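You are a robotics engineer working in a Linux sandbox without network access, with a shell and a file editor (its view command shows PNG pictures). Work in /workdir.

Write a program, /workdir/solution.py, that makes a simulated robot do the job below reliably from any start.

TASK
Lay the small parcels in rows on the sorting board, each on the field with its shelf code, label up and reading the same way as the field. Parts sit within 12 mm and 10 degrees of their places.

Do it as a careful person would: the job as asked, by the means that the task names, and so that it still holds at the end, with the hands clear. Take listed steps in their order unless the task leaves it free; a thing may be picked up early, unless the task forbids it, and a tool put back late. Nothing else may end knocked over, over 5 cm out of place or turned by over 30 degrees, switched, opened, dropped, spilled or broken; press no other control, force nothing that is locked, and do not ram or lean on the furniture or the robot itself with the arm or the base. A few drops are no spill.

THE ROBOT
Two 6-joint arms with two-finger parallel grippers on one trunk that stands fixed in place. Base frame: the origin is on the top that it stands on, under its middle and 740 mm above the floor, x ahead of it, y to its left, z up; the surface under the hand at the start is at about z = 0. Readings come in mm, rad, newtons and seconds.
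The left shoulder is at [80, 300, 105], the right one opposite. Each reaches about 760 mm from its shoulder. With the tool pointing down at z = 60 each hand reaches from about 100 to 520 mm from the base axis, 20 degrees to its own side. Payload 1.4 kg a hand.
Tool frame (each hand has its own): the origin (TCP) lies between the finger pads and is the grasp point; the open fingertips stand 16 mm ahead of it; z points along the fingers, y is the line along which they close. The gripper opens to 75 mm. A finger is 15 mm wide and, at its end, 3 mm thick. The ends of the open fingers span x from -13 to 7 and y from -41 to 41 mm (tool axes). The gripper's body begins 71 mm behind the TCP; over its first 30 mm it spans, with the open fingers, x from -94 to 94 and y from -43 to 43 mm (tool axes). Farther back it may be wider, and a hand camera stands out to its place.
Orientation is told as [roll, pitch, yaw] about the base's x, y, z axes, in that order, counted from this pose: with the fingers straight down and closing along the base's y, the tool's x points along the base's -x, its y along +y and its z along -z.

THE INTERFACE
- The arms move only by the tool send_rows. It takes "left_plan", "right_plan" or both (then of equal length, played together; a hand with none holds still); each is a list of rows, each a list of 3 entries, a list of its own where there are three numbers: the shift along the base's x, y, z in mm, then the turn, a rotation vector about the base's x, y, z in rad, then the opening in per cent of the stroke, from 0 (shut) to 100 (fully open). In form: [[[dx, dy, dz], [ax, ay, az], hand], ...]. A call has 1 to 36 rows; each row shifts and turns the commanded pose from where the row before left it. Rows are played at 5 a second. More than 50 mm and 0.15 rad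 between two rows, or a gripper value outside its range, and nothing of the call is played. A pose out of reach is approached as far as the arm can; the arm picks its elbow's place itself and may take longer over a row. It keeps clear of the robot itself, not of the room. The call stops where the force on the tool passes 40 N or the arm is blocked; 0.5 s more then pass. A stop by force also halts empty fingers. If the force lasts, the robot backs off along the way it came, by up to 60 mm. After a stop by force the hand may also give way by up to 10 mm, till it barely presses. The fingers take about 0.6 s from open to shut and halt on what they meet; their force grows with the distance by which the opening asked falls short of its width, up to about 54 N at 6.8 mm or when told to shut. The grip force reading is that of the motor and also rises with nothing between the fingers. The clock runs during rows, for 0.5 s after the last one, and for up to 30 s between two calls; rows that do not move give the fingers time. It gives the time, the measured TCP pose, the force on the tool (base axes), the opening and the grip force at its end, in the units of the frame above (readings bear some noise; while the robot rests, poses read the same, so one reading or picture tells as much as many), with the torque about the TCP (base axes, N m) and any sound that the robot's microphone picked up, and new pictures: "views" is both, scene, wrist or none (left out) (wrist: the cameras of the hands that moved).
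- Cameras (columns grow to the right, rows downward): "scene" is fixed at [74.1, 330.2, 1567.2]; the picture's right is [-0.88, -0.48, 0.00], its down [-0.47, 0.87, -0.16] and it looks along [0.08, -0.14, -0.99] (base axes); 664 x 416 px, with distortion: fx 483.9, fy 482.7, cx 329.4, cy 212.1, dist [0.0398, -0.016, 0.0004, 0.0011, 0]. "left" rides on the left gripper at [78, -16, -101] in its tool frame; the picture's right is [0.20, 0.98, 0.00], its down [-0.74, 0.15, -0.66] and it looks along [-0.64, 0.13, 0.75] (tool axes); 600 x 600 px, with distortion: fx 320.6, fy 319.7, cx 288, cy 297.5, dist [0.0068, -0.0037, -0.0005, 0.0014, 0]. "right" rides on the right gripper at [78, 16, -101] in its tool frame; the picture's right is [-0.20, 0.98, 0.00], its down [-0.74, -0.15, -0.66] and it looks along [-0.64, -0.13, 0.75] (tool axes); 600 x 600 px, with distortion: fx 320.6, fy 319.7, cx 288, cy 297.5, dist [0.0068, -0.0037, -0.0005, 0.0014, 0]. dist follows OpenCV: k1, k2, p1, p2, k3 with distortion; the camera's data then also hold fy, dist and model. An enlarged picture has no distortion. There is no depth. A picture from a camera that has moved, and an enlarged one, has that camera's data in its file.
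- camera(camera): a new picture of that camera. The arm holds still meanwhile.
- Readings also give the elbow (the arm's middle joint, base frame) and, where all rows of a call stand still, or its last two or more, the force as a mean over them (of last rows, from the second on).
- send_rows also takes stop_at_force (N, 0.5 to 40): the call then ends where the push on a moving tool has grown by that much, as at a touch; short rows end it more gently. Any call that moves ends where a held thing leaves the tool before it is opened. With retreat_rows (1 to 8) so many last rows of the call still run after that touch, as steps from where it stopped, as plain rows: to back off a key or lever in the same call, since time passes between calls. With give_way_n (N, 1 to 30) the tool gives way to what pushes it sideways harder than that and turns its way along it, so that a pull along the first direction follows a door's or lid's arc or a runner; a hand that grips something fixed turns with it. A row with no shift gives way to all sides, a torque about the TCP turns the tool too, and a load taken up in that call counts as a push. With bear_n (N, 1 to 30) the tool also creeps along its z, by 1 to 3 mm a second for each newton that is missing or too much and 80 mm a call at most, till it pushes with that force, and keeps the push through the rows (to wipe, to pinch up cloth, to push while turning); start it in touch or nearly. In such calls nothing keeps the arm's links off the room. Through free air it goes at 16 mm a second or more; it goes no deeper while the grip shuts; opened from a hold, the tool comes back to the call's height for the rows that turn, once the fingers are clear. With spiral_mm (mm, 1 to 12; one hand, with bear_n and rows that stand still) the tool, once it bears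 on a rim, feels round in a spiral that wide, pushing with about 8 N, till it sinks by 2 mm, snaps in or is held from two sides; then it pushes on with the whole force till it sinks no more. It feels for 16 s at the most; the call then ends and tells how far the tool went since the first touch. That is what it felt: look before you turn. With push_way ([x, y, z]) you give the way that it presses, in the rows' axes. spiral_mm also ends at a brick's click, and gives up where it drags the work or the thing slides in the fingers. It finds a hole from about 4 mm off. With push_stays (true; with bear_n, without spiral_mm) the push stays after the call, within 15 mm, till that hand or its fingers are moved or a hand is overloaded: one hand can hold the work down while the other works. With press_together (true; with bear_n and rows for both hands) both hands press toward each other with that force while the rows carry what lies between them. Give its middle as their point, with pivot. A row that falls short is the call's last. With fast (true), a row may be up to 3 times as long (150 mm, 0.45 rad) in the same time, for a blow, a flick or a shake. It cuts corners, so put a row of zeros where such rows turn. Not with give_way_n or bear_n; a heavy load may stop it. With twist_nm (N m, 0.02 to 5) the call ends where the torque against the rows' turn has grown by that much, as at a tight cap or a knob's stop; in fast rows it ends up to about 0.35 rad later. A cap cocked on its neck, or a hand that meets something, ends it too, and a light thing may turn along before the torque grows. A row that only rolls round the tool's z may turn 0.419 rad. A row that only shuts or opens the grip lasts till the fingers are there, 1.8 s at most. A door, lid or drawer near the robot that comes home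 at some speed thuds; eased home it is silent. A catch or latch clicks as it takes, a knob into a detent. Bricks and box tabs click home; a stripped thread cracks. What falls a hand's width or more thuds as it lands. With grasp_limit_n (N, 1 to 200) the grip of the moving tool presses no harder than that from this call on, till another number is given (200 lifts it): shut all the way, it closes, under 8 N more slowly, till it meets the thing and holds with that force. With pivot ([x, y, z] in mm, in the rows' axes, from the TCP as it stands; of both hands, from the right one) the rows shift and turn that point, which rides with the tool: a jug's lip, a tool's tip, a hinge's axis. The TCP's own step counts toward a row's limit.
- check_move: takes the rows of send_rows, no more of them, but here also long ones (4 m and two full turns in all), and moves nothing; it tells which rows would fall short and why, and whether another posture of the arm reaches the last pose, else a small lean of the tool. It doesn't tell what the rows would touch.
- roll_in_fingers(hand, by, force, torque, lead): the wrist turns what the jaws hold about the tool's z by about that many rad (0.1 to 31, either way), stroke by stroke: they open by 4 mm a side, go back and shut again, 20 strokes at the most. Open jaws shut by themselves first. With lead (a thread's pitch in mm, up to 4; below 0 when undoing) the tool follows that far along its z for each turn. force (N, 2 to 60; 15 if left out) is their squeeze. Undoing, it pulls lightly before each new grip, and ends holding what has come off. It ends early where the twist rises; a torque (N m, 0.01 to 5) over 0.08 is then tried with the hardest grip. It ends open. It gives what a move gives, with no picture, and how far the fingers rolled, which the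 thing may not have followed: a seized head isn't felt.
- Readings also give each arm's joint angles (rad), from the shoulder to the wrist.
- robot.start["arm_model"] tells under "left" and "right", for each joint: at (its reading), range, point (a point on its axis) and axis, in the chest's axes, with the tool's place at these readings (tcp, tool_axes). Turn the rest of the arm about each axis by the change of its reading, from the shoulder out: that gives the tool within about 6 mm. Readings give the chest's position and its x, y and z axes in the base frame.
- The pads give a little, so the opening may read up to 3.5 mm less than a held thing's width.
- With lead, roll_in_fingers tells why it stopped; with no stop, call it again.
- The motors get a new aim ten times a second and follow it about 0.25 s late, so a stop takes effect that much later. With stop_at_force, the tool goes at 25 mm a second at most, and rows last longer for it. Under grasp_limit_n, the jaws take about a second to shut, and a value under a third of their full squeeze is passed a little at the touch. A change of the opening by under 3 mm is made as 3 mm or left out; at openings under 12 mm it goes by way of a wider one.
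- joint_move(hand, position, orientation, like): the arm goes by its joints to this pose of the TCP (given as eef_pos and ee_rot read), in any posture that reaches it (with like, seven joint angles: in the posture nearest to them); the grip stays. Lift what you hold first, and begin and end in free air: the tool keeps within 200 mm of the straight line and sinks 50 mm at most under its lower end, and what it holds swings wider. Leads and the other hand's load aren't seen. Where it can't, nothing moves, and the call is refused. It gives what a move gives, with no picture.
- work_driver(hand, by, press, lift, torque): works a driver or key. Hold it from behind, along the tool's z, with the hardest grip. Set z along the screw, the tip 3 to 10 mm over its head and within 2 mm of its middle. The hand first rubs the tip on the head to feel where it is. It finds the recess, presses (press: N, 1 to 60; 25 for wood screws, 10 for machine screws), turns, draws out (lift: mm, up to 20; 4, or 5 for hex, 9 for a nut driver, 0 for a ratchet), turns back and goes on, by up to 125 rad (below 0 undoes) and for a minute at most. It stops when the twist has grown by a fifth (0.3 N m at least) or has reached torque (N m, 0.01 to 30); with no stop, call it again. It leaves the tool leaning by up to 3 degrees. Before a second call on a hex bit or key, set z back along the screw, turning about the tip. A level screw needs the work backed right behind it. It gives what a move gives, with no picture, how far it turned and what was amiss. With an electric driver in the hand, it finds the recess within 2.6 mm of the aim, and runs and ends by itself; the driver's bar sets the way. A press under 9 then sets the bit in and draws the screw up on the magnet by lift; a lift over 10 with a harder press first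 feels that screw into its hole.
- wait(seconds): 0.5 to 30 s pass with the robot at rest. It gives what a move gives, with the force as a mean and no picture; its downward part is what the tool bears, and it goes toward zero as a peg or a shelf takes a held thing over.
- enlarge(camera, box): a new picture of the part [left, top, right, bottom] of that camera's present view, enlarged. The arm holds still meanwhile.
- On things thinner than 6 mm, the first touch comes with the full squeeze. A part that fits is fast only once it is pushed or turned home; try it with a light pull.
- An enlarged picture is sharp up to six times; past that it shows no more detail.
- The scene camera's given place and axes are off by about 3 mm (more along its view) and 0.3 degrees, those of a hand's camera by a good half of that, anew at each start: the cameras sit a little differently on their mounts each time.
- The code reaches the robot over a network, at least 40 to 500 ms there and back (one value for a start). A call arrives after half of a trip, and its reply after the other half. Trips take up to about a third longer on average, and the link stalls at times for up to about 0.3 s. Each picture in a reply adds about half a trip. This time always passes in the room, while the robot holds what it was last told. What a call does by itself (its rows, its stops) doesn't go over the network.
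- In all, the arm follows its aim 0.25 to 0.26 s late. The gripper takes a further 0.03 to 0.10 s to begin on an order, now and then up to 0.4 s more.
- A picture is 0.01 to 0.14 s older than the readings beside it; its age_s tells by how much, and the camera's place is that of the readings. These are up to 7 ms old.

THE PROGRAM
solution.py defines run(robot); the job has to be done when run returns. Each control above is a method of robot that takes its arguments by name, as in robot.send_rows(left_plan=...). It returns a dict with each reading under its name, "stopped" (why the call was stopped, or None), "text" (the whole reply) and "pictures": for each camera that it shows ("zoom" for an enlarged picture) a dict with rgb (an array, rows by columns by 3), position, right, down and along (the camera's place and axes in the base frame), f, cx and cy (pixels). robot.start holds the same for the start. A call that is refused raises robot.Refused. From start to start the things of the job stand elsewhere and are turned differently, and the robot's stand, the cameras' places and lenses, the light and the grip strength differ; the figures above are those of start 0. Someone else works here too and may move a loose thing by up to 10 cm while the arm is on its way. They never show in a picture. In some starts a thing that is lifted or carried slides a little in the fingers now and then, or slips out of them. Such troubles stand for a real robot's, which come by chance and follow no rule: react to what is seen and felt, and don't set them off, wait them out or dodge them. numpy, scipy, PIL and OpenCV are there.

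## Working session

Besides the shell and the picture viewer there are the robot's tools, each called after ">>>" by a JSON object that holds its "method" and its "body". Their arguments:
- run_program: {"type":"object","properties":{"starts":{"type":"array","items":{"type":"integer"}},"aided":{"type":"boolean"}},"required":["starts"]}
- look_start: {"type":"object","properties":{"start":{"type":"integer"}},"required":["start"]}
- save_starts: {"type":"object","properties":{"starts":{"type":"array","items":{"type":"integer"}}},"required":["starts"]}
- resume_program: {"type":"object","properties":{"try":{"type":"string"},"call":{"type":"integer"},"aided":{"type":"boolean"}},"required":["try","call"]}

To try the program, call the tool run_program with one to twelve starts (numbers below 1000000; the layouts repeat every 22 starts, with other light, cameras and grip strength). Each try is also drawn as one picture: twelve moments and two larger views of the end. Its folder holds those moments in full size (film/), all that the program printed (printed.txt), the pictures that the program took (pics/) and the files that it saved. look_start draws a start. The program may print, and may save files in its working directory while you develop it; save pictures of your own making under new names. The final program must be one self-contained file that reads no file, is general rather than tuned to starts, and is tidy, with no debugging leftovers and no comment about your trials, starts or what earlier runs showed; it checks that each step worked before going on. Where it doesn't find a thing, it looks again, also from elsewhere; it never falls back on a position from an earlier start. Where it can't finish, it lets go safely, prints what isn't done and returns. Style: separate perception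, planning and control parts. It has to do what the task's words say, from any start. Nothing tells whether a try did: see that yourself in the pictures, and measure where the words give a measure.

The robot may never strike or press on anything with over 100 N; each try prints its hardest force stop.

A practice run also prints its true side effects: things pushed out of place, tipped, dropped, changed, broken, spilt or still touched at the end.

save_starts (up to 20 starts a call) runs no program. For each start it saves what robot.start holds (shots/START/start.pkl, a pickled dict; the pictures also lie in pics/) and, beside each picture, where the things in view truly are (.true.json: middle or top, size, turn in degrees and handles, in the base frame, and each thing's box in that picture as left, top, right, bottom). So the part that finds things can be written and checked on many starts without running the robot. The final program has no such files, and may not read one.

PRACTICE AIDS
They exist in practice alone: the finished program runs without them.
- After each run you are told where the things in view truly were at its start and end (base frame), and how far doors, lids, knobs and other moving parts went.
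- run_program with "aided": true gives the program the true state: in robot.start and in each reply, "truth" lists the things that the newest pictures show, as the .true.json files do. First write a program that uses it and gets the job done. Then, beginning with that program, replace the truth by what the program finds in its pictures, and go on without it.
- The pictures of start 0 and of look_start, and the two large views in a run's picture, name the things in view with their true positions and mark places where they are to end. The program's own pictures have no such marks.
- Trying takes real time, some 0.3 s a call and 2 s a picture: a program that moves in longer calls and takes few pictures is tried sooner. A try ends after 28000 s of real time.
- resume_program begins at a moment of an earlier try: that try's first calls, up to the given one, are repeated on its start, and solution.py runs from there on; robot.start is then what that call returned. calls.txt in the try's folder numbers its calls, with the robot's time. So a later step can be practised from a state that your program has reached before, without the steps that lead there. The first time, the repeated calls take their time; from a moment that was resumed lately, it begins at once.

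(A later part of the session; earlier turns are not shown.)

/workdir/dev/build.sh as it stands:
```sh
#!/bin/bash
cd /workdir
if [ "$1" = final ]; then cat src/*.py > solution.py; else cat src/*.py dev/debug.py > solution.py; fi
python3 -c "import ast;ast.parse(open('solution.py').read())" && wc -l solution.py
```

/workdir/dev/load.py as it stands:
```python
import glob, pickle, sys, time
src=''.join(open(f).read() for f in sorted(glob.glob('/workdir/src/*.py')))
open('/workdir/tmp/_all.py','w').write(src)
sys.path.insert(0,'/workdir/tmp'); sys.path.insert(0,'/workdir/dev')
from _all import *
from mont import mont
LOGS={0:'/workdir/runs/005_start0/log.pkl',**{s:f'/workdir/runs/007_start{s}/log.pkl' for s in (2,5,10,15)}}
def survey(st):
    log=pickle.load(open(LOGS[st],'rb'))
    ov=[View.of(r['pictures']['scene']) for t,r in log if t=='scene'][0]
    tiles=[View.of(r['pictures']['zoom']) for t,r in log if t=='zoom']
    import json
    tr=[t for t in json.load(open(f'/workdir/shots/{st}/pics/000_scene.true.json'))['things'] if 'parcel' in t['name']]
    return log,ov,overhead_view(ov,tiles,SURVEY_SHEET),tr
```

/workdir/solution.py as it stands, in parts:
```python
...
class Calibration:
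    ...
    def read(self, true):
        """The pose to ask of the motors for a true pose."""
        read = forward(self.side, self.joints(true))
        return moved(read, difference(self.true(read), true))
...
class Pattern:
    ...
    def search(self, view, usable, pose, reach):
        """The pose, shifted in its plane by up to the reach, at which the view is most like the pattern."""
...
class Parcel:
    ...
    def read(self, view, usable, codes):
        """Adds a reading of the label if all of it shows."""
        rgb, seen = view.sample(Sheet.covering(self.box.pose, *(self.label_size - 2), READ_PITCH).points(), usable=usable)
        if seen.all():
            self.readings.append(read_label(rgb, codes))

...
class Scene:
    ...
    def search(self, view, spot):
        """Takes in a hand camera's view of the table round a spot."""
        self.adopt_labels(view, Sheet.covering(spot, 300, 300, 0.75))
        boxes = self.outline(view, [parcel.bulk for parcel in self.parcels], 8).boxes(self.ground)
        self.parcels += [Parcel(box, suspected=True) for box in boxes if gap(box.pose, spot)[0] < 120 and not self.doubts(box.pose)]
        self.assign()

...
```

```bash
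cd /workdir && dev/build.sh final && cp solution.py tmp/final_026.py && python3 - <<'E'
import ast,re,collections
s=open('solution.py').read(); t=ast.parse(s)
names=collections.Counter(re.findall(r"[A-Za-z_][A-Za-z_0-9]*",s))
defs=[n.name for n in ast.walk(t) if isinstance(n,(ast.FunctionDef,ast.ClassDef))]
consts=[x.id for n in t.body if isinstance(n,ast.Assign) for tt in n.targets for x in ast.walk(tt) if isinstance(x,ast.Name)]
imps=[(a.asname or a.name) for n in t.body if isinstance(n,(ast.Import,ast.ImportFrom)) for a in n.names]
print('unused',[d for d in defs+consts+imps if names[d]<2])
print('imports',imps); print('longest line',max(map(len,s.split('\n'))))
for i,l in enumerate(s.split('\n'),1):
    if re.search(r"truth|open\(|pickle|imwrite|debug|trial|TODO|start \d|print\(|sleep|\.load\(",l): print(i,l.strip()[:150])
E
sed -n 1,30p solution.py; python3 dev/health.py 025 | cut -c1-160 | grep -v "^ "
```

```text
2258 solution.py
unused []
imports ['itertools', 're', 'dataclass', 'field', 'replace', 'cached_property', 'cv2', 'np', 'linear_sum_assignment', 'minimize', 'Rotation']
longest line 143
2232 print(f"Looking again: {setback}.")
2246 print(f"The arms aren't parked: {setback}.")
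2248 print("Nothing is done: the board wasn't found.")
2252 print(f"Not done: {', '.join(undone)}." if undone else "Every parcel lies on its field.")
"""Sorts small parcels onto the coded fields of a board, label up and reading like the field.

Parts: geometry, perception (pictures to places), planning (places to moves), control (moves to
rows) and the job that ties them together. Lengths are in mm, angles in rad, poses 4 x 4 matrices.
The frame of anything printed has x to the reader's right, y up the page and z out of the print.
"""
import itertools
import re
from dataclasses import dataclass, field, replace
from functools import cached_property

import cv2
import numpy as np
from scipy.optimize import linear_sum_assignment, minimize
from scipy.spatial.transform import Rotation

# ======================================================================================
# Geometry
# ======================================================================================

SIDES = ("left", "right")
DOWN = np.diag([-1.0, 1.0, -1.0, 1.0])


def shift(x=0.0, y=0.0, z=0.0):
    pose = np.eye(4)
    pose[:3, 3] = x, y, z
    return pose


1 moves 27 held 27 most [('None', 3)] touch [] nudge ['118:11-6:8'] 
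3 moves 25 held 24 most [('8-5', 4)] touch [] nudge [] 
4 moves 25 held 24 most [('None', 6)] touch [] nudge [] 
6 moves 24 held 22 most [('11-2', 4)] touch [] nudge ['294:11-2:16'] 
7 moves 28 held 28 most [('None', 7)] touch [] nudge [] 
8 moves 21 held 21 most [('None', 3)] touch [] nudge [] 
9 moves 24 held 24 most [('None', 3)] touch [] nudge [] 
11 moves 27 held 27 most [('11-6', 4)] touch [] nudge ['210:8-4:6'] 
12 moves 22 held 22 most [('None', 3)] touch [] nudge [] 
13 moves 27 held 27 most [('None', 4)] touch [] nudge [] 
```

>>> {"method": "run_program", "body": {"starts": [122,123,124,125,126,237,128,129,130,131,132]}}

```text
start 122: the program ran to its end; ended at 702 s after 344 calls; force stops 0; side effects: none; picture: runs/026_start122/film.png
truly, at the start (base frame, mm): small parcel middle [422.0, 533.0, 25.0], turned -25.0 degrees; small parcel middle [202.0, -275.0, 21.0], turned -151.0 degrees; small parcel middle [139.0, 629.0, 27.0], turned 25.0 degrees; small parcel middle [425.0, -44.0, 27.0], turned -81.0 degrees; small parcel middle [343.0, 725.0, 23.0], turned -7.0 degrees; small parcel middle [293.0, -136.0, 20.0], turned 82.0 degrees; small parcel middle [312.0, 546.0, 17.0], turned -154.0 degrees; small parcel middle [136.0, 477.0, 27.0], turned 86.0 degrees; small parcel middle [277.0, -58.0, 19.0], turned 88.0 degrees; small parcel middle [112.0, -8.0, 24.0], turned -88.0 degrees; small parcel middle [444.0, 763.0, 16.0], turned -77.0 degrees; small parcel middle [155.0, -137.0, 22.0], turned -117.0 degrees
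truly, at the end (base frame, mm): small parcel middle [235.0, 51.0, 30.0], turned 89.0 degrees; small parcel middle [236.0, 123.0, 26.0], turned 90.0 degrees; small parcel middle [237.0, 194.0, 32.0], turned 90.0 degrees; small parcel middle [236.0, 266.0, 23.0], turned 91.0 degrees; small parcel middle [237.0, 337.0, 28.0], turned 90.0 degrees; small parcel middle [238.0, 410.0, 25.0], turned 90.0 degrees; small parcel middle [377.0, 52.0, 22.0], turned 90.0 degrees; small parcel middle [378.0, 124.0, 28.0], turned 89.0 degrees; small parcel middle [377.0, 194.0, 24.0], turned 90.0 degrees; small parcel middle [376.0, 267.0, 29.0], turned 91.0 degrees; small parcel middle [379.0, 337.0, 21.0], turned 90.0 degrees; small parcel middle [377.0, 410.0, 27.0], turned 90.0 degrees
Looking again: a parcel has moved from under the hand.
Every parcel lies on its field.

start 123: the program ran to its end; ended at 591 s after 312 calls; force stops 0; side effects: none; picture: runs/026_start123/film.png
truly, at the start (base frame, mm): small parcel middle [422.0, 106.0, 25.0], turned 84.0 degrees; small parcel middle [265.0, -630.0, 21.0], turned 100.0 degrees; small parcel middle [211.0, 311.0, 27.0], turned 170.0 degrees; small parcel middle [275.0, -440.0, 27.0], turned -135.0 degrees; small parcel middle [330.0, 358.0, 23.0], turned -69.0 degrees; small parcel middle [428.0, -519.0, 20.0], turned 100.0 degrees; small parcel middle [141.0, 133.0, 17.0], turned 140.0 degrees; small parcel middle [265.0, 100.0, 27.0], turned 66.0 degrees; small parcel middle [396.0, -599.0, 19.0], turned 93.0 degrees; small parcel middle [94.0, -471.0, 24.0], turned 115.0 degrees; small parcel middle [393.0, 229.0, 16.0], turned -53.0 degrees; small parcel middle [386.0, -707.0, 22.0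], turned 137.0 degrees; star plate middle [275.0, 695.0, 11.0], turned 90.0 degrees
truly, at the end (base frame, mm): small parcel middle [238.0, -349.0, 30.0], turned 90.0 degrees; small parcel middle [239.0, -276.0, 26.0], turned 90.0 degrees; small parcel middle [234.0, -206.0, 32.0], turned 90.0 degrees; small parcel middle [237.0, -134.0, 23.0], turned 90.0 degrees; small parcel middle [234.0, -64.0, 28.0], turned 90.0 degrees; small parcel middle [234.0, 8.0, 25.0], turned 90.0 degrees; small parcel middle [377.0, -348.0, 22.0], turned 91.0 degrees; small parcel middle [380.0, -277.0, 28.0], turned 90.0 degrees; small parcel middle [379.0, -204.0, 24.0], turned 90.0 degrees; small parcel middle [375.0, -131.0, 29.0], turned 90.0 degrees; small parcel middle [378.0, -62.0, 21.0], turned 90.0 degrees; small parcel middle [375.0, 7.0, 27.0], turned 90.0 degrees; star plate middle [275.0, 695.0, 11.0], turned 90.0 degrees; trolley wheel middle [215.0, 835.0, 14.0], turned 90.0 degrees
Every parcel lies on its field.

start 124: the program ran to its end; ended at 732 s after 371 calls; force stops 0; side effects: none; picture: runs/026_start124/film.png
truly, at the start (base frame, mm): small parcel middle [381.0, 397.0, 25.0], turned 96.0 degrees; small parcel middle [200.0, -278.0, 21.0], turned -119.0 degrees; small parcel middle [66.0, 618.0, 27.0], turned -80.0 degrees; small parcel middle [278.0, -114.0, 27.0], turned -40.0 degrees; small parcel middle [393.0, 511.0, 23.0], turned -110.0 degrees; small parcel middle [414.0, -177.0, 20.0], turned -35.0 degrees; small parcel middle [151.0, 476.0, 17.0], turned -123.0 degrees; small parcel middle [227.0, 381.0, 27.0], turned 0.0 degrees; small parcel middle [373.0, -387.0, 19.0], turned -95.0 degrees; small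 parcel middle [231.0, -186.0, 24.0], turned -91.0 degrees; small parcel middle [384.0, 615.0, 16.0], turned -116.0 degrees; small parcel middle [248.0, -417.0, 22.0], turned -85.0 degrees
truly, at the end (base frame, mm): small parcel middle [238.0, -50.0, 30.0], turned 90.0 degrees; small parcel middle [236.0, 25.0, 26.0], turned 90.0 degrees; small parcel middle [236.0, 94.0, 32.0], turned 90.0 degrees; small parcel middle [236.0, 164.0, 23.0], turned 90.0 degrees; small parcel middle [237.0, 237.0, 28.0], turned 89.0 degrees; small parcel middle [238.0, 309.0, 25.0], turned 90.0 degrees; small parcel middle [377.0, -50.0, 22.0], turned 90.0 degrees; small parcel middle [373.0, 21.0, 28.0], turned 90.0 degrees; small parcel middle [377.0, 95.0, 24.0], turned 89.0 degrees; small parcel middle [377.0, 164.0, 29.0], turned 90.0 degrees; small parcel middle [377.0, 236.0, 21.0], turned 90.0 degrees; small parcel middle [377.0, 308.0, 27.0], turned 90.0 degrees
Looking again: the left arm didn't get through (stopped in row 9 (left hand): the held thing left the tool; the commanded pose is now the measured one).
Looking again: the left arm didn't get through (stopped in row 20 (left hand): the held thing left the tool; the commanded pose is now the measured one).
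Every parcel lies on its field.

start 125: the program ran to its end; ended at 840 s after 403 calls; force stops 0; side effects: none; picture: runs/026_start125/film.png
truly, at the start (base frame, mm): small parcel middle [415.0, 309.0, 25.0], turned 97.0 degrees; small parcel middle [426.0, -508.0, 21.0], turned -7.0 degrees; small parcel middle [205.0, 532.0, 27.0], turned -34.0 degrees; small parcel middle [379.0, -228.0, 27.0], turned -83.0 degrees; small parcel middle [375.0, 393.0, 23.0], turned -103.0 degrees; small parcel middle [247.0, -333.0, 20.0], turned -103.0 degrees; small parcel middle [208.0, 371.0, 17.0], turned 68.0 degrees; small parcel middle [178.0, 281.0, 27.0], turned 0.0 degrees; small parcel middle [306.0, -452.0, 19.0], turned 123.0 degrees; small parcel middle [441.0, -324.0, 24.0], turned 0.0 degrees; small parcel middle [365.0, 533.0, 16.0], turned -92.0 degrees; small parcel middle [197.0, -488.0, 22.0], turned -180.0 degrees
truly, at the end (base frame, mm): small parcel middle [236.0, -146.0, 30.0], turned 90.0 degrees; small parcel middle [235.0, -77.0, 26.0], turned 91.0 degrees; small parcel middle [236.0, -7.0, 32.0], turned 90.0 degrees; small parcel middle [235.0, 66.0, 23.0], turned 90.0 degrees; small parcel middle [237.0, 136.0, 28.0], turned 90.0 degrees; small parcel middle [238.0, 207.0, 25.0], turned 90.0 degrees; small parcel middle [377.0, -148.0, 22.0], turned 90.0 degrees; small parcel middle [376.0, -76.0, 28.0], turned 90.0 degrees; small parcel middle [377.0, -6.0, 24.0], turned 90.0 degrees; small parcel middle [377.0, 66.0, 29.0], turned 91.0 degrees; small parcel middle [376.0, 137.0, 21.0], turned 90.0 degrees; small parcel middle [378.0, 208.0, 27.0], turned 91.0 degrees
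Looking again: a parcel has moved from under the hand.
Looking again: the right arm didn't get through (stopped in row 10 (right hand): the held thing left the tool; the commanded pose is now the measured one).
Every parcel lies on its field.

start 126: the program ran to its end; ended at 670 s after 320 calls; force stops 0; side effects: none; picture: runs/026_start126/film.png
truly, at the start (base frame, mm): small parcel middle [414.0, 206.0, 25.0], turned 110.0 degrees; small parcel middle [232.0, -563.0, 21.0], turned 149.0 degrees; small parcel middle [240.0, 425.0, 27.0], turned 92.0 degrees; small parcel middle [341.0, -319.0, 27.0], turned -180.0 degrees; small parcel middle [405.0, 300.0, 23.0], turned 98.0 degrees; small parcel middle [394.0, -422.0, 20.0], turned -79.0 degrees; small parcel middle [273.0, 333.0, 17.0], turned 108.0 degrees; small parcel middle [200.0, 204.0, 27.0], turned 97.0 degrees; small parcel middle [369.0, -535.0, 19.0], turned -154.0 degrees; small parcel middle [207.0, -356.0, 24.0], turned -88.0 degrees; small parcel middle [425.0, 435.0, 16.0], turned -48.0 degrees; small parcel middle [219.0, -442.0, 22.0], turned 74.0 degrees
truly, at the end (base frame, mm): small parcel middle [237.0, -248.0, 30.0], turned 90.0 degrees; small parcel middle [235.0, -178.0, 26.0], turned 90.0 degrees; small parcel middle [234.0, -105.0, 32.0], turned 90.0 degrees; small parcel middle [236.0, -34.0, 23.0], turned 90.0 degrees; small parcel middle [237.0, 36.0, 28.0], turned 90.0 degrees; small parcel middle [237.0, 109.0, 25.0], turned 89.0 degrees; small parcel middle [376.0, -250.0, 22.0], turned 90.0 degrees; small parcel middle [377.0, -176.0, 28.0], turned 90.0 degrees; small parcel middle [377.0, -106.0, 24.0], turned 90.0 degrees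; small parcel middle [378.0, -36.0, 29.0], turned 89.0 degrees; small parcel middle [376.0, 35.0, 21.0], turned 90.0 degrees; small parcel middle [377.0, 110.0, 27.0], turned 90.0 degrees
Every parcel lies on its field.

start 237: the program ran to its end; ended at 700 s after 304 calls; force stops 0; side effects: none; picture: runs/026_start237/film.png
truly, at the start (base frame, mm): small parcel middle [373.0, 88.0, 25.0], turned 102.0 degrees; small parcel middle [183.0, -631.0, 21.0], turned -47.0 degrees; small parcel middle [152.0, 321.0, 27.0], turned -172.0 degrees; small parcel middle [407.0, -424.0, 27.0], turned -88.0 degrees; small parcel middle [397.0, 222.0, 23.0], turned 9.0 degrees; small parcel middle [402.0, -536.0, 20.0], turned 101.0 degrees; small parcel middle [205.0, 183.0, 17.0], turned -78.0 degrees; small parcel middle [144.0, 89.0, 27.0], turned 76.0 degrees; small parcel middle [419.0, -665.0, 19.0], turned 41.0 degrees; small parcel middle [149.0, -429.0, 24.0], turned -153.0 degrees; small parcel middle [370.0, 361.0, 16.0], turned -110.0 degrees; small parcel middle [261.0, -471.0, 22.0], turned 77.0 degrees; star plate middle [275.0, 695.0, 11.0], turned 90.0 degrees
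truly, at the end (base frame, mm): small parcel middle [235.0, -347.0, 30.0], turned 90.0 degrees; small parcel middle [236.0, -275.0, 26.0], turned 89.0 degrees; small parcel middle [234.0, -207.0, 32.0], turned 90.0 degrees; small parcel middle [236.0, -135.0, 23.0], turned 90.0 degrees; small parcel middle [236.0, -64.0, 28.0], turned 90.0 degrees; small parcel middle [232.0, 8.0, 25.0], turned 90.0 degrees; small parcel middle [375.0, -348.0, 22.0], turned 90.0 degrees; small parcel middle [377.0, -278.0, 28.0], turned 90.0 degrees; small parcel middle [374.0, -205.0, 24.0], turned 90.0 degrees; small parcel middle [373.0, -135.0, 29.0], turned 88.0 degrees; small parcel middle [376.0, -63.0, 21.0], turned 89.0 degrees; small parcel middle [375.0, 9.0, 27.0], turned 90.0 degrees; star plate middle [275.0, 695.0, 11.0], turned 90.0 degrees; trolley wheel middle [215.0, 835.0, 14.0], turned 90.0 degrees
Every parcel lies on its field.

start 128: the program ran to its end; ended at 719 s after 344 calls; force stops 0; side effects: none; picture: runs/026_start128/film.png
truly, at the start (base frame, mm): small parcel middle [372.0, 134.0, 25.0], turned 95.0 degrees; small parcel middle [178.0, -559.0, 21.0], turned 106.0 degrees; small parcel middle [167.0, 334.0, 27.0], turned -78.0 degrees; small parcel middle [407.0, -413.0, 27.0], turned -180.0 degrees; small parcel middle [406.0, 241.0, 23.0], turned -128.0 degrees; small parcel middle [320.0, -535.0, 20.0], turned -34.0 degrees; small parcel middle [269.0, 292.0, 17.0], turned 160.0 degrees; small parcel middle [190.0, 149.0, 27.0], turned -42.0 degrees; small parcel middle [294.0, -408.0, 19.0], turned 2.0 degrees; small parcel middle [204.0, -427.0, 24.0], turned 20.0 degrees; small parcel middle [401.0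, 367.0, 16.0], turned 128.0 degrees; small parcel middle [359.0, -654.0, 22.0], turned -114.0 degrees
truly, at the end (base frame, mm): small parcel middle [237.0, -296.0, 30.0], turned 90.0 degrees; small parcel middle [238.0, -225.0, 26.0], turned 90.0 degrees; small parcel middle [236.0, -155.0, 32.0], turned 90.0 degrees; small parcel middle [235.0, -86.0, 23.0], turned 90.0 degrees; small parcel middle [234.0, -14.0, 28.0], turned 90.0 degrees; small parcel middle [237.0, 57.0, 25.0], turned 90.0 degrees; small parcel middle [378.0, -299.0, 22.0], turned 91.0 degrees; small parcel middle [377.0, -229.0, 28.0], turned 90.0 degrees; small parcel middle [377.0, -155.0, 24.0], turned 90.0 degrees; small parcel middle [376.0, -84.0, 29.0], turned 90.0 degrees; small parcel middle [377.0, -15.0, 21.0], turned 90.0 degrees; small parcel middle [377.0, 57.0, 27.0], turned 90.0 degrees; star plate middle [275.0, 745.0, 11.0], turned 90.0 degrees; trolley wheel middle [215.0, 885.0, 14.0], turned 90.0 degrees
Looking again: a parcel isn't where it was expected.
Every parcel lies on its field.

start 129: the program ran to its end; ended at 775 s after 342 calls; force stops 0; side effects: none; picture: runs/026_start129/film.png
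truly, at the start (base frame, mm): small parcel middle [372.0, 455.0, 25.0], turned 98.0 degrees; small parcel middle [262.0, -369.0, 21.0], turned 151.0 degrees; small parcel middle [430.0, 620.0, 27.0], turned -100.0 degrees; small parcel middle [315.0, -138.0, 27.0], turned -86.0 degrees; small parcel middle [305.0, 562.0, 23.0], turned 94.0 degrees; small parcel middle [402.0, -268.0, 20.0], turned 94.0 degrees; small parcel middle [118.0, 668.0, 17.0], turned 94.0 degrees; small parcel middle [199.0, 396.0, 27.0], turned 90.0 degrees; small parcel middle [401.0, -358.0, 19.0], turned -100.0 degrees; small parcel middle [142.0, -146.0, 24.0], turned -110.0 degrees; small parcel middle [170.0, 512.0, 16.0], turned -107.0 degrees; small parcel middle [266.0, -259.0, 22.0], turned -95.0 degrees; star plate middle [275.0, 995.0, 11.0], turned 90.0 degrees
truly, at the end (base frame, mm): small parcel middle [234.0, -48.0, 30.0], turned 89.0 degrees; small parcel middle [237.0, 21.0, 26.0], turned 90.0 degrees; small parcel middle [236.0, 94.0, 32.0], turned 89.0 degrees; small parcel middle [237.0, 164.0, 23.0], turned 90.0 degrees; small parcel middle [237.0, 238.0, 28.0], turned 89.0 degrees; small parcel middle [233.0, 309.0, 25.0], turned 90.0 degrees; small parcel middle [374.0, -48.0, 22.0], turned 90.0 degrees; small parcel middle [377.0, 21.0, 28.0], turned 90.0 degrees; small parcel middle [375.0, 95.0, 24.0], turned 90.0 degrees; small parcel middle [378.0, 167.0, 29.0], turned 89.0 degrees; small parcel middle [375.0, 236.0, 21.0], turned 89.0 degrees; small parcel middle [377.0, 309.0, 27.0], turned 90.0 degrees
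Looking again: the left arm didn't get through (stopped in row 7 (left hand): the held thing left the tool; the commanded pose is now the measured one).
Every parcel lies on its field.

start 130: the program ran to its end; ended at 636 s after 316 calls; force stops 0; side effects: none; picture: runs/026_start130/film.png
truly, at the start (base frame, mm): small parcel middle [423.0, 92.0, 25.0], turned -73.0 degrees; small parcel middle [336.0, -720.0, 21.0], turned 95.0 degrees; small parcel middle [242.0, 258.0, 27.0], turned 82.0 degrees; small parcel middle [348.0, -431.0, 27.0], turned -141.0 degrees; small parcel middle [378.0, 184.0, 23.0], turned -76.0 degrees; small parcel middle [458.0, -621.0, 20.0], turned -12.0 degrees; small parcel middle [245.0, 188.0, 17.0], turned 92.0 degrees; small parcel middle [211.0, 96.0, 27.0], turned -178.0 degrees; small parcel middle [339.0, -606.0, 19.0], turned 101.0 degrees; small parcel middle [363.0, -521.0, 24.0], turned 86.0 degrees; small parcel middle [412.0, 290.0, 16.0], turned -104.0 degrees; small parcel middle [102.0, -491.0, 22.0], turned 29.0 degrees; star plate middle [275.0, 695.0, 11.0], turned 90.0 degrees
truly, at the end (base frame, mm): small parcel middle [236.0, -347.0, 30.0], turned 89.0 degrees; small parcel middle [237.0, -277.0, 26.0], turned 90.0 degrees; small parcel middle [237.0, -207.0, 32.0], turned 90.0 degrees; small parcel middle [235.0, -135.0, 23.0], turned 90.0 degrees; small parcel middle [234.0, -65.0, 28.0], turned 90.0 degrees; small parcel middle [234.0, 10.0, 25.0], turned 91.0 degrees; small parcel middle [378.0, -347.0, 22.0], turned 90.0 degrees; small parcel middle [377.0, -277.0, 28.0], turned 90.0 degrees; small parcel middle [374.0, -205.0, 24.0], turned 90.0 degrees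; small parcel middle [377.0, -135.0, 29.0], turned 90.0 degrees; small parcel middle [377.0, -64.0, 21.0], turned 90.0 degrees; small parcel middle [376.0, 8.0, 27.0], turned 90.0 degrees; star plate middle [275.0, 695.0, 11.0], turned 90.0 degrees; trolley wheel middle [215.0, 835.0, 14.0], turned 90.0 degrees
Every parcel lies on its field.

start 131: the program ran to its end; ended at 524 s after 276 calls; force stops 0; side effects: none; picture: runs/026_start131/film.png
truly, at the start (base frame, mm): small parcel middle [384.0, 364.0, 25.0], turned -122.0 degrees; small parcel middle [233.0, -708.0, 21.0], turned 112.0 degrees; small parcel middle [198.0, 198.0, 27.0], turned 153.0 degrees; small parcel middle [398.0, -422.0, 27.0], turned -180.0 degrees; small parcel middle [441.0, 108.0, 23.0], turned -119.0 degrees; small parcel middle [376.0, -529.0, 20.0], turned 102.0 degrees; small parcel middle [289.0, 232.0, 17.0], turned -170.0 degrees; small parcel middle [268.0, 93.0, 27.0], turned 0.0 degrees; small parcel middle [373.0, -663.0, 19.0], turned -110.0 degrees; small parcel middle [204.0, -441.0, 24.0], turned -77.0 degrees; small parcel middle [423.0, 233.0, 16.0], turned 173.0 degrees; small parcel middle [143.0, -549.0, 22.0], turned -42.0 degrees; star plate middle [275.0, 695.0, 11.0], turned 90.0 degrees
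truly, at the end (base frame, mm): small parcel middle [237.0, -348.0, 30.0], turned 90.0 degrees; small parcel middle [237.0, -277.0, 26.0], turned 90.0 degrees; small parcel middle [236.0, -206.0, 32.0], turned 90.0 degrees; small parcel middle [234.0, -135.0, 23.0], turned 90.0 degrees; small parcel middle [236.0, -65.0, 28.0], turned 90.0 degrees; small parcel middle [234.0, 7.0, 25.0], turned 90.0 degrees; small parcel middle [377.0, -350.0, 22.0], turned 90.0 degrees; small parcel middle [377.0, -275.0, 28.0], turned 90.0 degrees; small parcel middle [376.0, -206.0, 24.0], turned 90.0 degrees; small parcel middle [374.0, -135.0, 29.0], turned 92.0 degrees; small parcel middle [377.0, -64.0, 21.0], turned 90.0 degrees; small parcel middle [373.0, 7.0, 27.0], turned 91.0 degrees; star plate middle [275.0, 695.0, 11.0], turned 90.0 degrees; trolley wheel middle [215.0, 835.0, 14.0], turned 90.0 degrees
Every parcel lies on its field.

start 132: the program ran to its end; ended at 631 s after 314 calls; force stops 0; side effects: none; picture: runs/026_start132/film.png
truly, at the start (base frame, mm): small parcel middle [418.0, 399.0, 25.0], turned -62.0 degrees; small parcel middle [217.0, -368.0, 21.0], turned 7.0 degrees; small parcel middle [426.0, 589.0, 27.0], turned 100.0 degrees; small parcel middle [352.0, -149.0, 27.0], turned -180.0 degrees; small parcel middle [395.0, 488.0, 23.0], turned -87.0 degrees; small parcel middle [436.0, -230.0, 20.0], turned 88.0 degrees; small parcel middle [174.0, 495.0, 17.0], turned -82.0 degrees; small parcel middle [261.0, 386.0, 27.0], turned 0.0 degrees; small parcel middle [356.0, -363.0, 19.0], turned 129.0 degrees; small parcel middle [118.0, -107.0, 24.0], turned -69.0 degrees; small parcel middle [216.0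, 611.0, 16.0], turned -144.0 degrees; small parcel middle [202.0, -235.0, 22.0], turned -116.0 degrees
truly, at the end (base frame, mm): small parcel middle [235.0, -48.0, 30.0], turned 90.0 degrees; small parcel middle [234.0, 21.0, 26.0], turned 90.0 degrees; small parcel middle [237.0, 94.0, 32.0], turned 89.0 degrees; small parcel middle [236.0, 163.0, 23.0], turned 90.0 degrees; small parcel middle [237.0, 236.0, 28.0], turned 90.0 degrees; small parcel middle [236.0, 308.0, 25.0], turned 90.0 degrees; small parcel middle [376.0, -48.0, 22.0], turned 90.0 degrees; small parcel middle [377.0, 23.0, 28.0], turned 90.0 degrees; small parcel middle [374.0, 96.0, 24.0], turned 90.0 degrees; small parcel middle [378.0, 165.0, 29.0], turned 88.0 degrees; small parcel middle [375.0, 235.0, 21.0], turned 90.0 degrees; small parcel middle [376.0, 307.0, 27.0], turned 89.0 degrees
Every parcel lies on its field.
```

>>> {"method": "run_program", "body": {"starts": [133,134,135,136,137,138,139,140,141,142,143]}}

```text
start 133: the program ran to its end; ended at 929 s after 390 calls; force stops 0; side effects: none; picture: runs/027_start133/film.png
truly, at the start (base frame, mm): small parcel middle [424.0, 212.0, 25.0], turned 93.0 degrees; small parcel middle [119.0, -572.0, 21.0], turned 162.0 degrees; small parcel middle [201.0, 426.0, 27.0], turned 89.0 degrees; small parcel middle [331.0, -325.0, 27.0], turned -83.0 degrees; small parcel middle [384.0, 284.0, 23.0], turned -88.0 degrees; small parcel middle [414.0, -396.0, 20.0], turned 88.0 degrees; small parcel middle [247.0, 325.0, 17.0], turned 52.0 degrees; small parcel middle [171.0, 203.0, 27.0], turned 63.0 degrees; small parcel middle [370.0, -527.0, 19.0], turned -147.0 degrees; small parcel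 middle [268.0, -423.0, 24.0], turned -165.0 degrees; small parcel middle [419.0, 376.0, 16.0], turned -82.0 degrees; small parcel middle [225.0, -575.0, 22.0], turned -10.0 degrees
truly, at the end (base frame, mm): small parcel middle [235.0, -249.0, 30.0], turned 89.0 degrees; small parcel middle [235.0, -177.0, 26.0], turned 91.0 degrees; small parcel middle [236.0, -105.0, 32.0], turned 90.0 degrees; small parcel middle [233.0, -36.0, 23.0], turned 90.0 degrees; small parcel middle [235.0, 38.0, 28.0], turned 90.0 degrees; small parcel middle [234.0, 110.0, 25.0], turned 90.0 degrees; small parcel middle [375.0, -250.0, 22.0], turned 91.0 degrees; small parcel middle [377.0, -178.0, 28.0], turned 90.0 degrees; small parcel middle [377.0, -107.0, 24.0], turned 90.0 degrees; small parcel middle [376.0, -34.0, 29.0], turned 91.0 degrees; small parcel middle [377.0, 36.0, 21.0], turned 90.0 degrees; small parcel middle [377.0, 110.0, 27.0], turned 90.0 degrees; star plate middle [275.0, 795.0, 11.0], turned 90.0 degrees
Every parcel lies on its field.

start 134: the program ran to its end; ended at 612 s after 329 calls; force stops 0; side effects: none; picture: runs/027_start134/film.png
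truly, at the start (base frame, mm): small parcel middle [388.0, 89.0, 25.0], turned 105.0 degrees; small parcel middle [70.0, -497.0, 21.0], turned 151.0 degrees; small parcel middle [214.0, 305.0, 27.0], turned 93.0 degrees; small parcel middle [429.0, -457.0, 27.0], turned -76.0 degrees; small parcel middle [373.0, 177.0, 23.0], turned -100.0 degrees; small parcel middle [323.0, -471.0, 20.0], turned -162.0 degrees; small parcel middle [180.0, 205.0, 17.0], turned 68.0 degrees; small parcel middle [216.0, 93.0, 27.0], turned 83.0 degrees; small parcel middle [439.0, -675.0, 19.0], turned -153.0 degrees; small parcel middle [198.0, -486.0, 24.0], turned 164.0 degrees; small parcel middle [339.0, 330.0, 16.0], turned 118.0 degrees; small parcel middle [264.0, -701.0, 22.0], turned 104.0 degrees; star plate middle [275.0, 695.0, 11.0], turned 90.0 degrees
truly, at the end (base frame, mm): small parcel middle [236.0, -347.0, 30.0], turned 90.0 degrees; small parcel middle [235.0, -277.0, 26.0], turned 91.0 degrees; small parcel middle [234.0, -207.0, 32.0], turned 90.0 degrees; small parcel middle [236.0, -134.0, 23.0], turned 90.0 degrees; small parcel middle [236.0, -63.0, 28.0], turned 90.0 degrees; small parcel middle [236.0, 9.0, 25.0], turned 91.0 degrees; small parcel middle [376.0, -348.0, 22.0], turned 91.0 degrees; small parcel middle [375.0, -277.0, 28.0], turned 90.0 degrees; small parcel middle [376.0, -206.0, 24.0], turned 90.0 degrees; small parcel middle [377.0, -133.0, 29.0], turned 90.0 degrees; small parcel middle [377.0, -64.0, 21.0], turned 90.0 degrees; small parcel middle [372.0, 6.0, 27.0], turned 90.0 degrees; star plate middle [275.0, 695.0, 11.0], turned 90.0 degrees; trolley wheel middle [215.0, 835.0, 14.0], turned 90.0 degrees
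Looking again: a parcel has moved from under the hand.
Every parcel lies on its field.

start 135: the program ran to its end; ended at 794 s after 367 calls; force stops 0; side effects: none; picture: runs/027_start135/film.png
truly, at the start (base frame, mm): small parcel middle [374.0, 405.0, 25.0], turned -88.0 degrees; small parcel middle [152.0, -291.0, 21.0], turned -9.0 degrees; small parcel middle [193.0, 592.0, 27.0], turned 147.0 degrees; small parcel middle [273.0, -161.0, 27.0], turned -180.0 degrees; small parcel middle [428.0, 480.0, 23.0], turned -82.0 degrees; small parcel middle [388.0, -404.0, 20.0], turned 104.0 degrees; small parcel middle [288.0, 484.0, 17.0], turned 90.0 degrees; small parcel middle [238.0, 398.0, 27.0], turned 0.0 degrees; small parcel middle [405.0, -283.0, 19.0], turned -65.0 degrees; small parcel middle [114.0, -87.0, 24.0], turned 176.0 degrees; small parcel middle [370.0, 607.0, 16.0], turned -48.0 degrees; small parcel middle [270.0, -317.0, 22.0], turned 7.0 degrees; star plate middle [275.0, 995.0, 11.0], turned 90.0 degrees
truly, at the end (base frame, mm): small parcel middle [237.0, -50.0, 30.0], turned 90.0 degrees; small parcel middle [235.0, 23.0, 26.0], turned 91.0 degrees; small parcel middle [236.0, 94.0, 32.0], turned 90.0 degrees; small parcel middle [237.0, 163.0, 23.0], turned 90.0 degrees; small parcel middle [238.0, 236.0, 28.0], turned 90.0 degrees; small parcel middle [236.0, 308.0, 25.0], turned 90.0 degrees; small parcel middle [379.0, -48.0, 22.0], turned 90.0 degrees; small parcel middle [378.0, 22.0, 28.0], turned 90.0 degrees; small parcel middle [377.0, 96.0, 24.0], turned 90.0 degrees; small parcel middle [377.0, 167.0, 29.0], turned 90.0 degrees; small parcel middle [377.0, 237.0, 21.0], turned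 90.0 degrees; small parcel middle [378.0, 309.0, 27.0], turned 90.0 degrees
Looking again: the left arm didn't get through (stopped in row 6 (left hand): the held thing left the tool; the commanded pose is now the measured one).
Every parcel lies on its field.

start 136: the program ran to its end; ended at 677 s after 315 calls; force stops 0; side effects: none; picture: runs/027_start136/film.png
truly, at the start (base frame, mm): small parcel middle [365.0, 106.0, 25.0], turned -88.0 degrees; small parcel middle [285.0, -643.0, 21.0], turned 118.0 degrees; small parcel middle [234.0, 312.0, 27.0], turned -18.0 degrees; small parcel middle [366.0, -416.0, 27.0], turned -63.0 degrees; small parcel middle [368.0, 215.0, 23.0], turned -88.0 degrees; small parcel middle [359.0, -515.0, 20.0], turned 78.0 degrees; small parcel middle [68.0, 128.0, 17.0], turned 76.0 degrees; small parcel middle [192.0, 96.0, 27.0], turned 85.0 degrees; small parcel middle [412.0, -682.0, 19.0], turned -147.0 degrees; small parcel middle [238.0, -515.0, 24.0], turned 156.0 degrees; small parcel middle [380.0, 345.0, 16.0], turned -133.0 degrees; small parcel middle [127.0, -532.0, 22.0], turned 50.0 degrees; star plate middle [275.0, 695.0, 11.0], turned 90.0 degrees
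truly, at the end (base frame, mm): small parcel middle [235.0, -349.0, 30.0], turned 89.0 degrees; small parcel middle [235.0, -276.0, 26.0], turned 90.0 degrees; small parcel middle [235.0, -207.0, 32.0], turned 89.0 degrees; small parcel middle [235.0, -135.0, 23.0], turned 89.0 degrees; small parcel middle [235.0, -63.0, 28.0], turned 90.0 degrees; small parcel middle [235.0, 8.0, 25.0], turned 89.0 degrees; small parcel middle [378.0, -350.0, 22.0], turned 90.0 degrees; small parcel middle [376.0, -277.0, 28.0], turned 90.0 degrees; small parcel middle [375.0, -207.0, 24.0], turned 90.0 degrees; small parcel middle [376.0, -135.0, 29.0], turned 90.0 degrees; small parcel middle [379.0, -63.0, 21.0], turned 90.0 degrees; small parcel middle [375.0, 7.0, 27.0], turned 90.0 degrees; star plate middle [275.0, 695.0, 11.0], turned 90.0 degrees; trolley wheel middle [215.0, 835.0, 14.0], turned 90.0 degrees
Every parcel lies on its field.

start 137: the program ran to its end; ended at 728 s after 361 calls; force stops 0; side effects: none; picture: runs/027_start137/film.png
truly, at the start (base frame, mm): small parcel middle [408.0, 561.0, 25.0], turned 107.0 degrees; small parcel middle [198.0, -169.0, 21.0], turned 33.0 degrees; small parcel middle [339.0, 766.0, 27.0], turned -68.0 degrees; small parcel middle [428.0, -61.0, 27.0], turned -122.0 degrees; small parcel middle [189.0, 748.0, 23.0], turned 103.0 degrees; small parcel middle [202.0, -303.0, 20.0], turned -119.0 degrees; small parcel middle [72.0, 531.0, 17.0], turned -11.0 degrees; small parcel middle [250.0, 485.0, 27.0], turned -146.0 degrees; small parcel middle [416.0, -174.0, 19.0], turned -62.0 degrees; small parcel middle [218.0, -44.0, 24.0], turned -75.0 degrees; small parcel middle [445.0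, 689.0, 16.0], turned 4.0 degrees; small parcel middle [381.0, -286.0, 22.0], turned 36.0 degrees
truly, at the end (base frame, mm): small parcel middle [237.0, 52.0, 30.0], turned 90.0 degrees; small parcel middle [239.0, 124.0, 26.0], turned 90.0 degrees; small parcel middle [235.0, 196.0, 32.0], turned 90.0 degrees; small parcel middle [234.0, 266.0, 23.0], turned 91.0 degrees; small parcel middle [236.0, 335.0, 28.0], turned 90.0 degrees; small parcel middle [236.0, 407.0, 25.0], turned 91.0 degrees; small parcel middle [377.0, 52.0, 22.0], turned 90.0 degrees; small parcel middle [377.0, 123.0, 28.0], turned 90.0 degrees; small parcel middle [377.0, 196.0, 24.0], turned 90.0 degrees; small parcel middle [376.0, 266.0, 29.0], turned 90.0 degrees; small parcel middle [375.0, 337.0, 21.0], turned 90.0 degrees; small parcel middle [377.0, 408.0, 27.0], turned 89.0 degrees
Looking again: the right arm didn't get through (stopped in row 11 (right hand): the held thing left the tool; the commanded pose is now the measured one).
Every parcel lies on its field.

start 138: the program ran to its end; ended at 740 s after 331 calls; force stops 0; side effects: none; picture: runs/027_start138/film.png
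truly, at the start (base frame, mm): small parcel middle [381.0, 118.0, 25.0], turned -89.0 degrees; small parcel middle [253.0, -608.0, 21.0], turned 90.0 degrees; small parcel middle [181.0, 321.0, 27.0], turned -13.0 degrees; small parcel middle [400.0, -438.0, 27.0], turned -180.0 degrees; small parcel middle [347.0, 201.0, 23.0], turned -86.0 degrees; small parcel middle [415.0, -534.0, 20.0], turned 98.0 degrees; small parcel middle [46.0, 143.0, 17.0], turned -107.0 degrees; small parcel middle [187.0, 82.0, 27.0], turned 55.0 degrees; small parcel middle [418.0, -648.0, 19.0], turned -163.0 degrees; small parcel middle [259.0, -431.0, 24.0], turned -74.0 degrees; small parcel middle [341.0, 327.0, 16.0], turned -23.0 degrees; small parcel middle [191.0, -521.0, 22.0], turned 104.0 degrees; star plate middle [275.0, 695.0, 11.0], turned 90.0 degrees
truly, at the end (base frame, mm): small parcel middle [237.0, -347.0, 30.0], turned 90.0 degrees; small parcel middle [237.0, -276.0, 26.0], turned 91.0 degrees; small parcel middle [235.0, -206.0, 32.0], turned 90.0 degrees; small parcel middle [238.0, -134.0, 23.0], turned 90.0 degrees; small parcel middle [237.0, -65.0, 28.0], turned 90.0 degrees; small parcel middle [235.0, 8.0, 25.0], turned 89.0 degrees; small parcel middle [376.0, -347.0, 22.0], turned 90.0 degrees; small parcel middle [378.0, -278.0, 28.0], turned 90.0 degrees; small parcel middle [377.0, -206.0, 24.0], turned 90.0 degrees; small parcel middle [376.0, -133.0, 29.0], turned 91.0 degrees; small parcel middle [376.0, -63.0, 21.0], turned 90.0 degrees; small parcel middle [377.0, 9.0, 27.0], turned 89.0 degrees; star plate middle [275.0, 695.0, 11.0], turned 90.0 degrees; trolley wheel middle [215.0, 835.0, 14.0], turned 90.0 degrees
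Every parcel lies on its field.

start 139: the program ran to its end; ended at 676 s after 347 calls; force stops 0; side effects: none; picture: runs/027_start139/film.png
truly, at the start (base frame, mm): small parcel middle [426.0, 111.0, 25.0], turned 94.0 degrees; small parcel middle [308.0, -613.0, 21.0], turned 77.0 degrees; small parcel middle [269.0, 308.0, 27.0], turned 60.0 degrees; small parcel middle [376.0, -426.0, 27.0], turned -69.0 degrees; small parcel middle [396.0, 233.0, 23.0], turned -87.0 degrees; small parcel middle [411.0, -525.0, 20.0], turned 86.0 degrees; small parcel middle [172.0, 219.0, 17.0], turned 94.0 degrees; small parcel middle [185.0, 109.0, 27.0], turned 49.0 degrees; small parcel middle [439.0, -676.0, 19.0], turned -150.0 degrees; small parcel middle [272.0, -478.0, 24.0], turned 179.0 degrees; small parcel middle [405.0, 341.0, 16.0], turned -128.0 degrees; small parcel middle [69.0, -509.0, 22.0], turned 132.0 degrees; star plate middle [275.0, 695.0, 11.0], turned 90.0 degrees
truly, at the end (base frame, mm): small parcel middle [238.0, -346.0, 30.0], turned 90.0 degrees; small parcel middle [237.0, -277.0, 26.0], turned 90.0 degrees; small parcel middle [236.0, -209.0, 32.0], turned 90.0 degrees; small parcel middle [236.0, -134.0, 23.0], turned 90.0 degrees; small parcel middle [235.0, -63.0, 28.0], turned 90.0 degrees; small parcel middle [236.0, 8.0, 25.0], turned 90.0 degrees; small parcel middle [374.0, -350.0, 22.0], turned 91.0 degrees; small parcel middle [378.0, -277.0, 28.0], turned 89.0 degrees; small parcel middle [375.0, -208.0, 24.0], turned 90.0 degrees; small parcel middle [378.0, -132.0, 29.0], turned 90.0 degrees; small parcel middle [376.0, -64.0, 21.0], turned 90.0 degrees; small parcel middle [377.0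, 8.0, 27.0], turned 91.0 degrees; star plate middle [275.0, 695.0, 11.0], turned 90.0 degrees; trolley wheel middle [215.0, 835.0, 14.0], turned 90.0 degrees
Every parcel lies on its field.

start 140: the program ran to its end; ended at 747 s after 346 calls; force stops 0; side effects: none; picture: runs/027_start140/film.png
truly, at the start (base frame, mm): small parcel middle [404.0, 385.0, 25.0], turned 89.0 degrees; small parcel middle [251.0, -371.0, 21.0], turned -42.0 degrees; small parcel middle [208.0, 533.0, 27.0], turned -64.0 degrees; small parcel middle [410.0, -121.0, 27.0], turned -123.0 degrees; small parcel middle [358.0, 479.0, 23.0], turned -110.0 degrees; small parcel middle [278.0, -238.0, 20.0], turned 87.0 degrees; small parcel middle [316.0, 680.0, 17.0], turned -84.0 degrees; small parcel middle [188.0, 396.0, 27.0], turned 0.0 degrees; small parcel middle [413.0, -315.0, 19.0], turned -133.0 degrees; small parcel middle [271.0, -143.0, 24.0], turned -91.0 degrees; small parcel middle [420.0, 568.0, 16.0], turned -88.0 degrees; small parcel middle [102.0, -90.0, 22.0], turned -148.0 degrees
truly, at the end (base frame, mm): small parcel middle [235.0, -48.0, 30.0], turned 90.0 degrees; small parcel middle [232.0, 20.0, 26.0], turned 91.0 degrees; small parcel middle [235.0, 94.0, 32.0], turned 90.0 degrees; small parcel middle [235.0, 165.0, 23.0], turned 90.0 degrees; small parcel middle [237.0, 236.0, 28.0], turned 90.0 degrees; small parcel middle [233.0, 308.0, 25.0], turned 90.0 degrees; small parcel middle [377.0, -52.0, 22.0], turned 89.0 degrees; small parcel middle [376.0, 22.0, 28.0], turned 90.0 degrees; small parcel middle [376.0, 96.0, 24.0], turned 90.0 degrees; small parcel middle [375.0, 165.0, 29.0], turned 90.0 degrees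; small parcel middle [377.0, 237.0, 21.0], turned 91.0 degrees; small parcel middle [375.0, 311.0, 27.0], turned 90.0 degrees
Every parcel lies on its field.

start 141: the program ran to its end; ended at 853 s after 373 calls; force stops 0; side effects: none; picture: runs/027_start141/film.png
truly, at the start (base frame, mm): small parcel middle [400.0, 303.0, 25.0], turned -83.0 degrees; small parcel middle [193.0, -441.0, 21.0], turned 7.0 degrees; small parcel middle [183.0, 537.0, 27.0], turned -6.0 degrees; small parcel middle [292.0, -233.0, 27.0], turned 94.0 degrees; small parcel middle [419.0, 421.0, 23.0], turned -61.0 degrees; small parcel middle [415.0, -299.0, 20.0], turned -172.0 degrees; small parcel middle [264.0, 405.0, 17.0], turned -115.0 degrees; small parcel middle [225.0, 312.0, 27.0], turned 76.0 degrees; small parcel middle [368.0, -415.0, 19.0], turned -119.0 degrees; small parcel middle [176.0, -230.0, 24.0], turned -81.0 degrees; small parcel middle [340.0, 544.0, 16.0], turned 5.0 degrees; small parcel middle [234.0, -317.0, 22.0], turned 110.0 degrees
truly, at the end (base frame, mm): small parcel middle [234.0, -148.0, 30.0], turned 90.0 degrees; small parcel middle [236.0, -76.0, 26.0], turned 90.0 degrees; small parcel middle [235.0, -5.0, 32.0], turned 89.0 degrees; small parcel middle [233.0, 66.0, 23.0], turned 90.0 degrees; small parcel middle [235.0, 138.0, 28.0], turned 90.0 degrees; small parcel middle [236.0, 209.0, 25.0], turned 91.0 degrees; small parcel middle [378.0, -148.0, 22.0], turned 89.0 degrees; small parcel middle [374.0, -79.0, 28.0], turned 89.0 degrees; small parcel middle [374.0, -5.0, 24.0], turned 90.0 degrees; small parcel middle [376.0, 66.0, 29.0], turned 89.0 degrees; small parcel middle [376.0,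 136.0, 21.0], turned 90.0 degrees; small parcel middle [375.0, 210.0, 27.0], turned 90.0 degrees
Looking again: the left arm didn't get through (stopped in row 5 (left hand): the held thing left the tool; the commanded pose is now the measured one).
Every parcel lies on its field.

start 142: the program ran to its end; ended at 719 s after 308 calls; force stops 0; side effects: none; picture: runs/027_start142/film.png
truly, at the start (base frame, mm): small parcel middle [415.0, 107.0, 25.0], turned -77.0 degrees; small parcel middle [203.0, -607.0, 21.0], turned 87.0 degrees; small parcel middle [356.0, 306.0, 27.0], turned -33.0 degrees; small parcel middle [376.0, -438.0, 27.0], turned -86.0 degrees; small parcel middle [425.0, 197.0, 23.0], turned -98.0 degrees; small parcel middle [396.0, -547.0, 20.0], turned 92.0 degrees; small parcel middle [213.0, 205.0, 17.0], turned 78.0 degrees; small parcel middle [156.0, 103.0, 27.0], turned 0.0 degrees; small parcel middle [434.0, -669.0, 19.0], turned -5.0 degrees; small parcel middle [258.0, -434.0, 24.0], turned -96.0 degrees; small parcel middle [254.0, 323.0, 16.0], turned 21.0 degrees; small parcel middle [145.0, -496.0, 22.0], turned 84.0 degrees; star plate middle [275.0, 695.0, 11.0], turned 90.0 degrees
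truly, at the end (base frame, mm): small parcel middle [235.0, -348.0, 30.0], turned 89.0 degrees; small parcel middle [235.0, -276.0, 26.0], turned 90.0 degrees; small parcel middle [236.0, -207.0, 32.0], turned 90.0 degrees; small parcel middle [236.0, -133.0, 23.0], turned 90.0 degrees; small parcel middle [237.0, -66.0, 28.0], turned 90.0 degrees; small parcel middle [236.0, 9.0, 25.0], turned 89.0 degrees; small parcel middle [378.0, -347.0, 22.0], turned 90.0 degrees; small parcel middle [377.0, -277.0, 28.0], turned 89.0 degrees; small parcel middle [378.0, -204.0, 24.0], turned 90.0 degrees; small parcel middle [375.0, -135.0, 29.0], turned 89.0 degrees; small parcel middle [376.0, -66.0, 21.0], turned 90.0 degrees; small parcel middle [372.0, 8.0, 27.0], turned 90.0 degrees; star plate middle [275.0, 695.0, 11.0], turned 90.0 degrees
Every parcel lies on its field.

start 143: the program ran to its end; ended at 747 s after 344 calls; force stops 0; side effects: none; picture: runs/027_start143/film.png
truly, at the start (base frame, mm): small parcel middle [395.0, 107.0, 25.0], turned 110.0 degrees; small parcel middle [289.0, -716.0, 21.0], turned 88.0 degrees; small parcel middle [184.0, 221.0, 27.0], turned -178.0 degrees; small parcel middle [357.0, -436.0, 27.0], turned -104.0 degrees; small parcel middle [384.0, 239.0, 23.0], turned -59.0 degrees; small parcel middle [346.0, -572.0, 20.0], turned -97.0 degrees; small parcel middle [208.0, 348.0, 17.0], turned -42.0 degrees; small parcel middle [121.0, 81.0, 27.0], turned 42.0 degrees; small parcel middle [427.0, -694.0, 19.0], turned 139.0 degrees; small parcel middle [184.0, -439.0, 24.0], turned -95.0 degrees; small parcel middle [389.0, 348.0, 16.0], turned -74.0 degrees; small parcel middle [223.0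, -552.0, 22.0], turned -145.0 degrees; star plate middle [275.0, 695.0, 11.0], turned 90.0 degrees
truly, at the end (base frame, mm): small parcel middle [236.0, -346.0, 30.0], turned 90.0 degrees; small parcel middle [237.0, -275.0, 26.0], turned 90.0 degrees; small parcel middle [235.0, -205.0, 32.0], turned 90.0 degrees; small parcel middle [236.0, -134.0, 23.0], turned 90.0 degrees; small parcel middle [235.0, -64.0, 28.0], turned 90.0 degrees; small parcel middle [235.0, 8.0, 25.0], turned 91.0 degrees; small parcel middle [376.0, -348.0, 22.0], turned 90.0 degrees; small parcel middle [378.0, -277.0, 28.0], turned 90.0 degrees; small parcel middle [376.0, -205.0, 24.0], turned 90.0 degrees; small parcel middle [374.0, -137.0, 29.0], turned 90.0 degrees; small parcel middle [377.0, -63.0, 21.0], turned 90.0 degrees; small parcel middle [377.0, 10.0, 27.0], turned 89.0 degrees; star plate middle [275.0, 695.0, 11.0], turned 90.0 degrees; trolley wheel middle [215.0, 835.0, 14.0], turned 90.0 degrees
Every parcel lies on its field.
```

```bash
cd /workdir && cat dev/endv.py && python3 dev/endv.py 026 && cp tmp/a.png tmp/end_026.png && python3 dev/endv.py 027 && cp tmp/a.png tmp/end_027.png; cmp solution.py tmp/final_026.py && echo same
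```

```text
"""End views of the tries of a run, from the last survey's pictures: RUN [starts]"""
import sys,glob,json,os; sys.path.insert(0,'/workdir/dev')
from load import *
def pic(f):
    p=json.load(open(f)); p['rgb']=cv2.imread(f[:-5]+'.png')[...,::-1]; return p
def survey(folder,which):
    fs=sorted(glob.glob(folder+'/pics/*.json'),key=lambda f:int(os.path.basename(f).split('_')[0]))
    idx=[i for i,f in enumerate(fs) if f.endswith('_scene.json') and i+1<len(fs) and fs[i+1].endswith('_zoom.json')]
    i=idx[which]; j=i+1
    while j<len(fs) and fs[j].endswith('_zoom.json'): j+=1
    vs=[View.of(pic(f)) for f in fs[i:j]]
    return overhead_view(vs[0],vs[1:],SURVEY_SHEET)
if __name__=='__main__':
    run=sys.argv[1]; folders=sorted(glob.glob(f'/workdir/runs/{run}_start*'),key=lambda f:int(f.split('start')[-1]))
    if len(sys.argv)>2: folders=[f for f in folders if f.split('start')[-1] in sys.argv[2:]]
    ims=[];names=[]
    for f in folders:
        board=find_board(survey(f,0)) or find_board(survey(f,1)); v=survey(f,-1)
        sh=Sheet.covering(board.plate.pose@shift(z=35),470,330,1.0)
        ims.append(np.ascontiguousarray(np.clip(v.sample(sh.points())[0][...,::-1]*1.25,0,255).astype(np.uint8))); names.append(f.split('start')[-1])
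    mont(ims,3,'/workdir/tmp/a.png',1.0,names)
same
```

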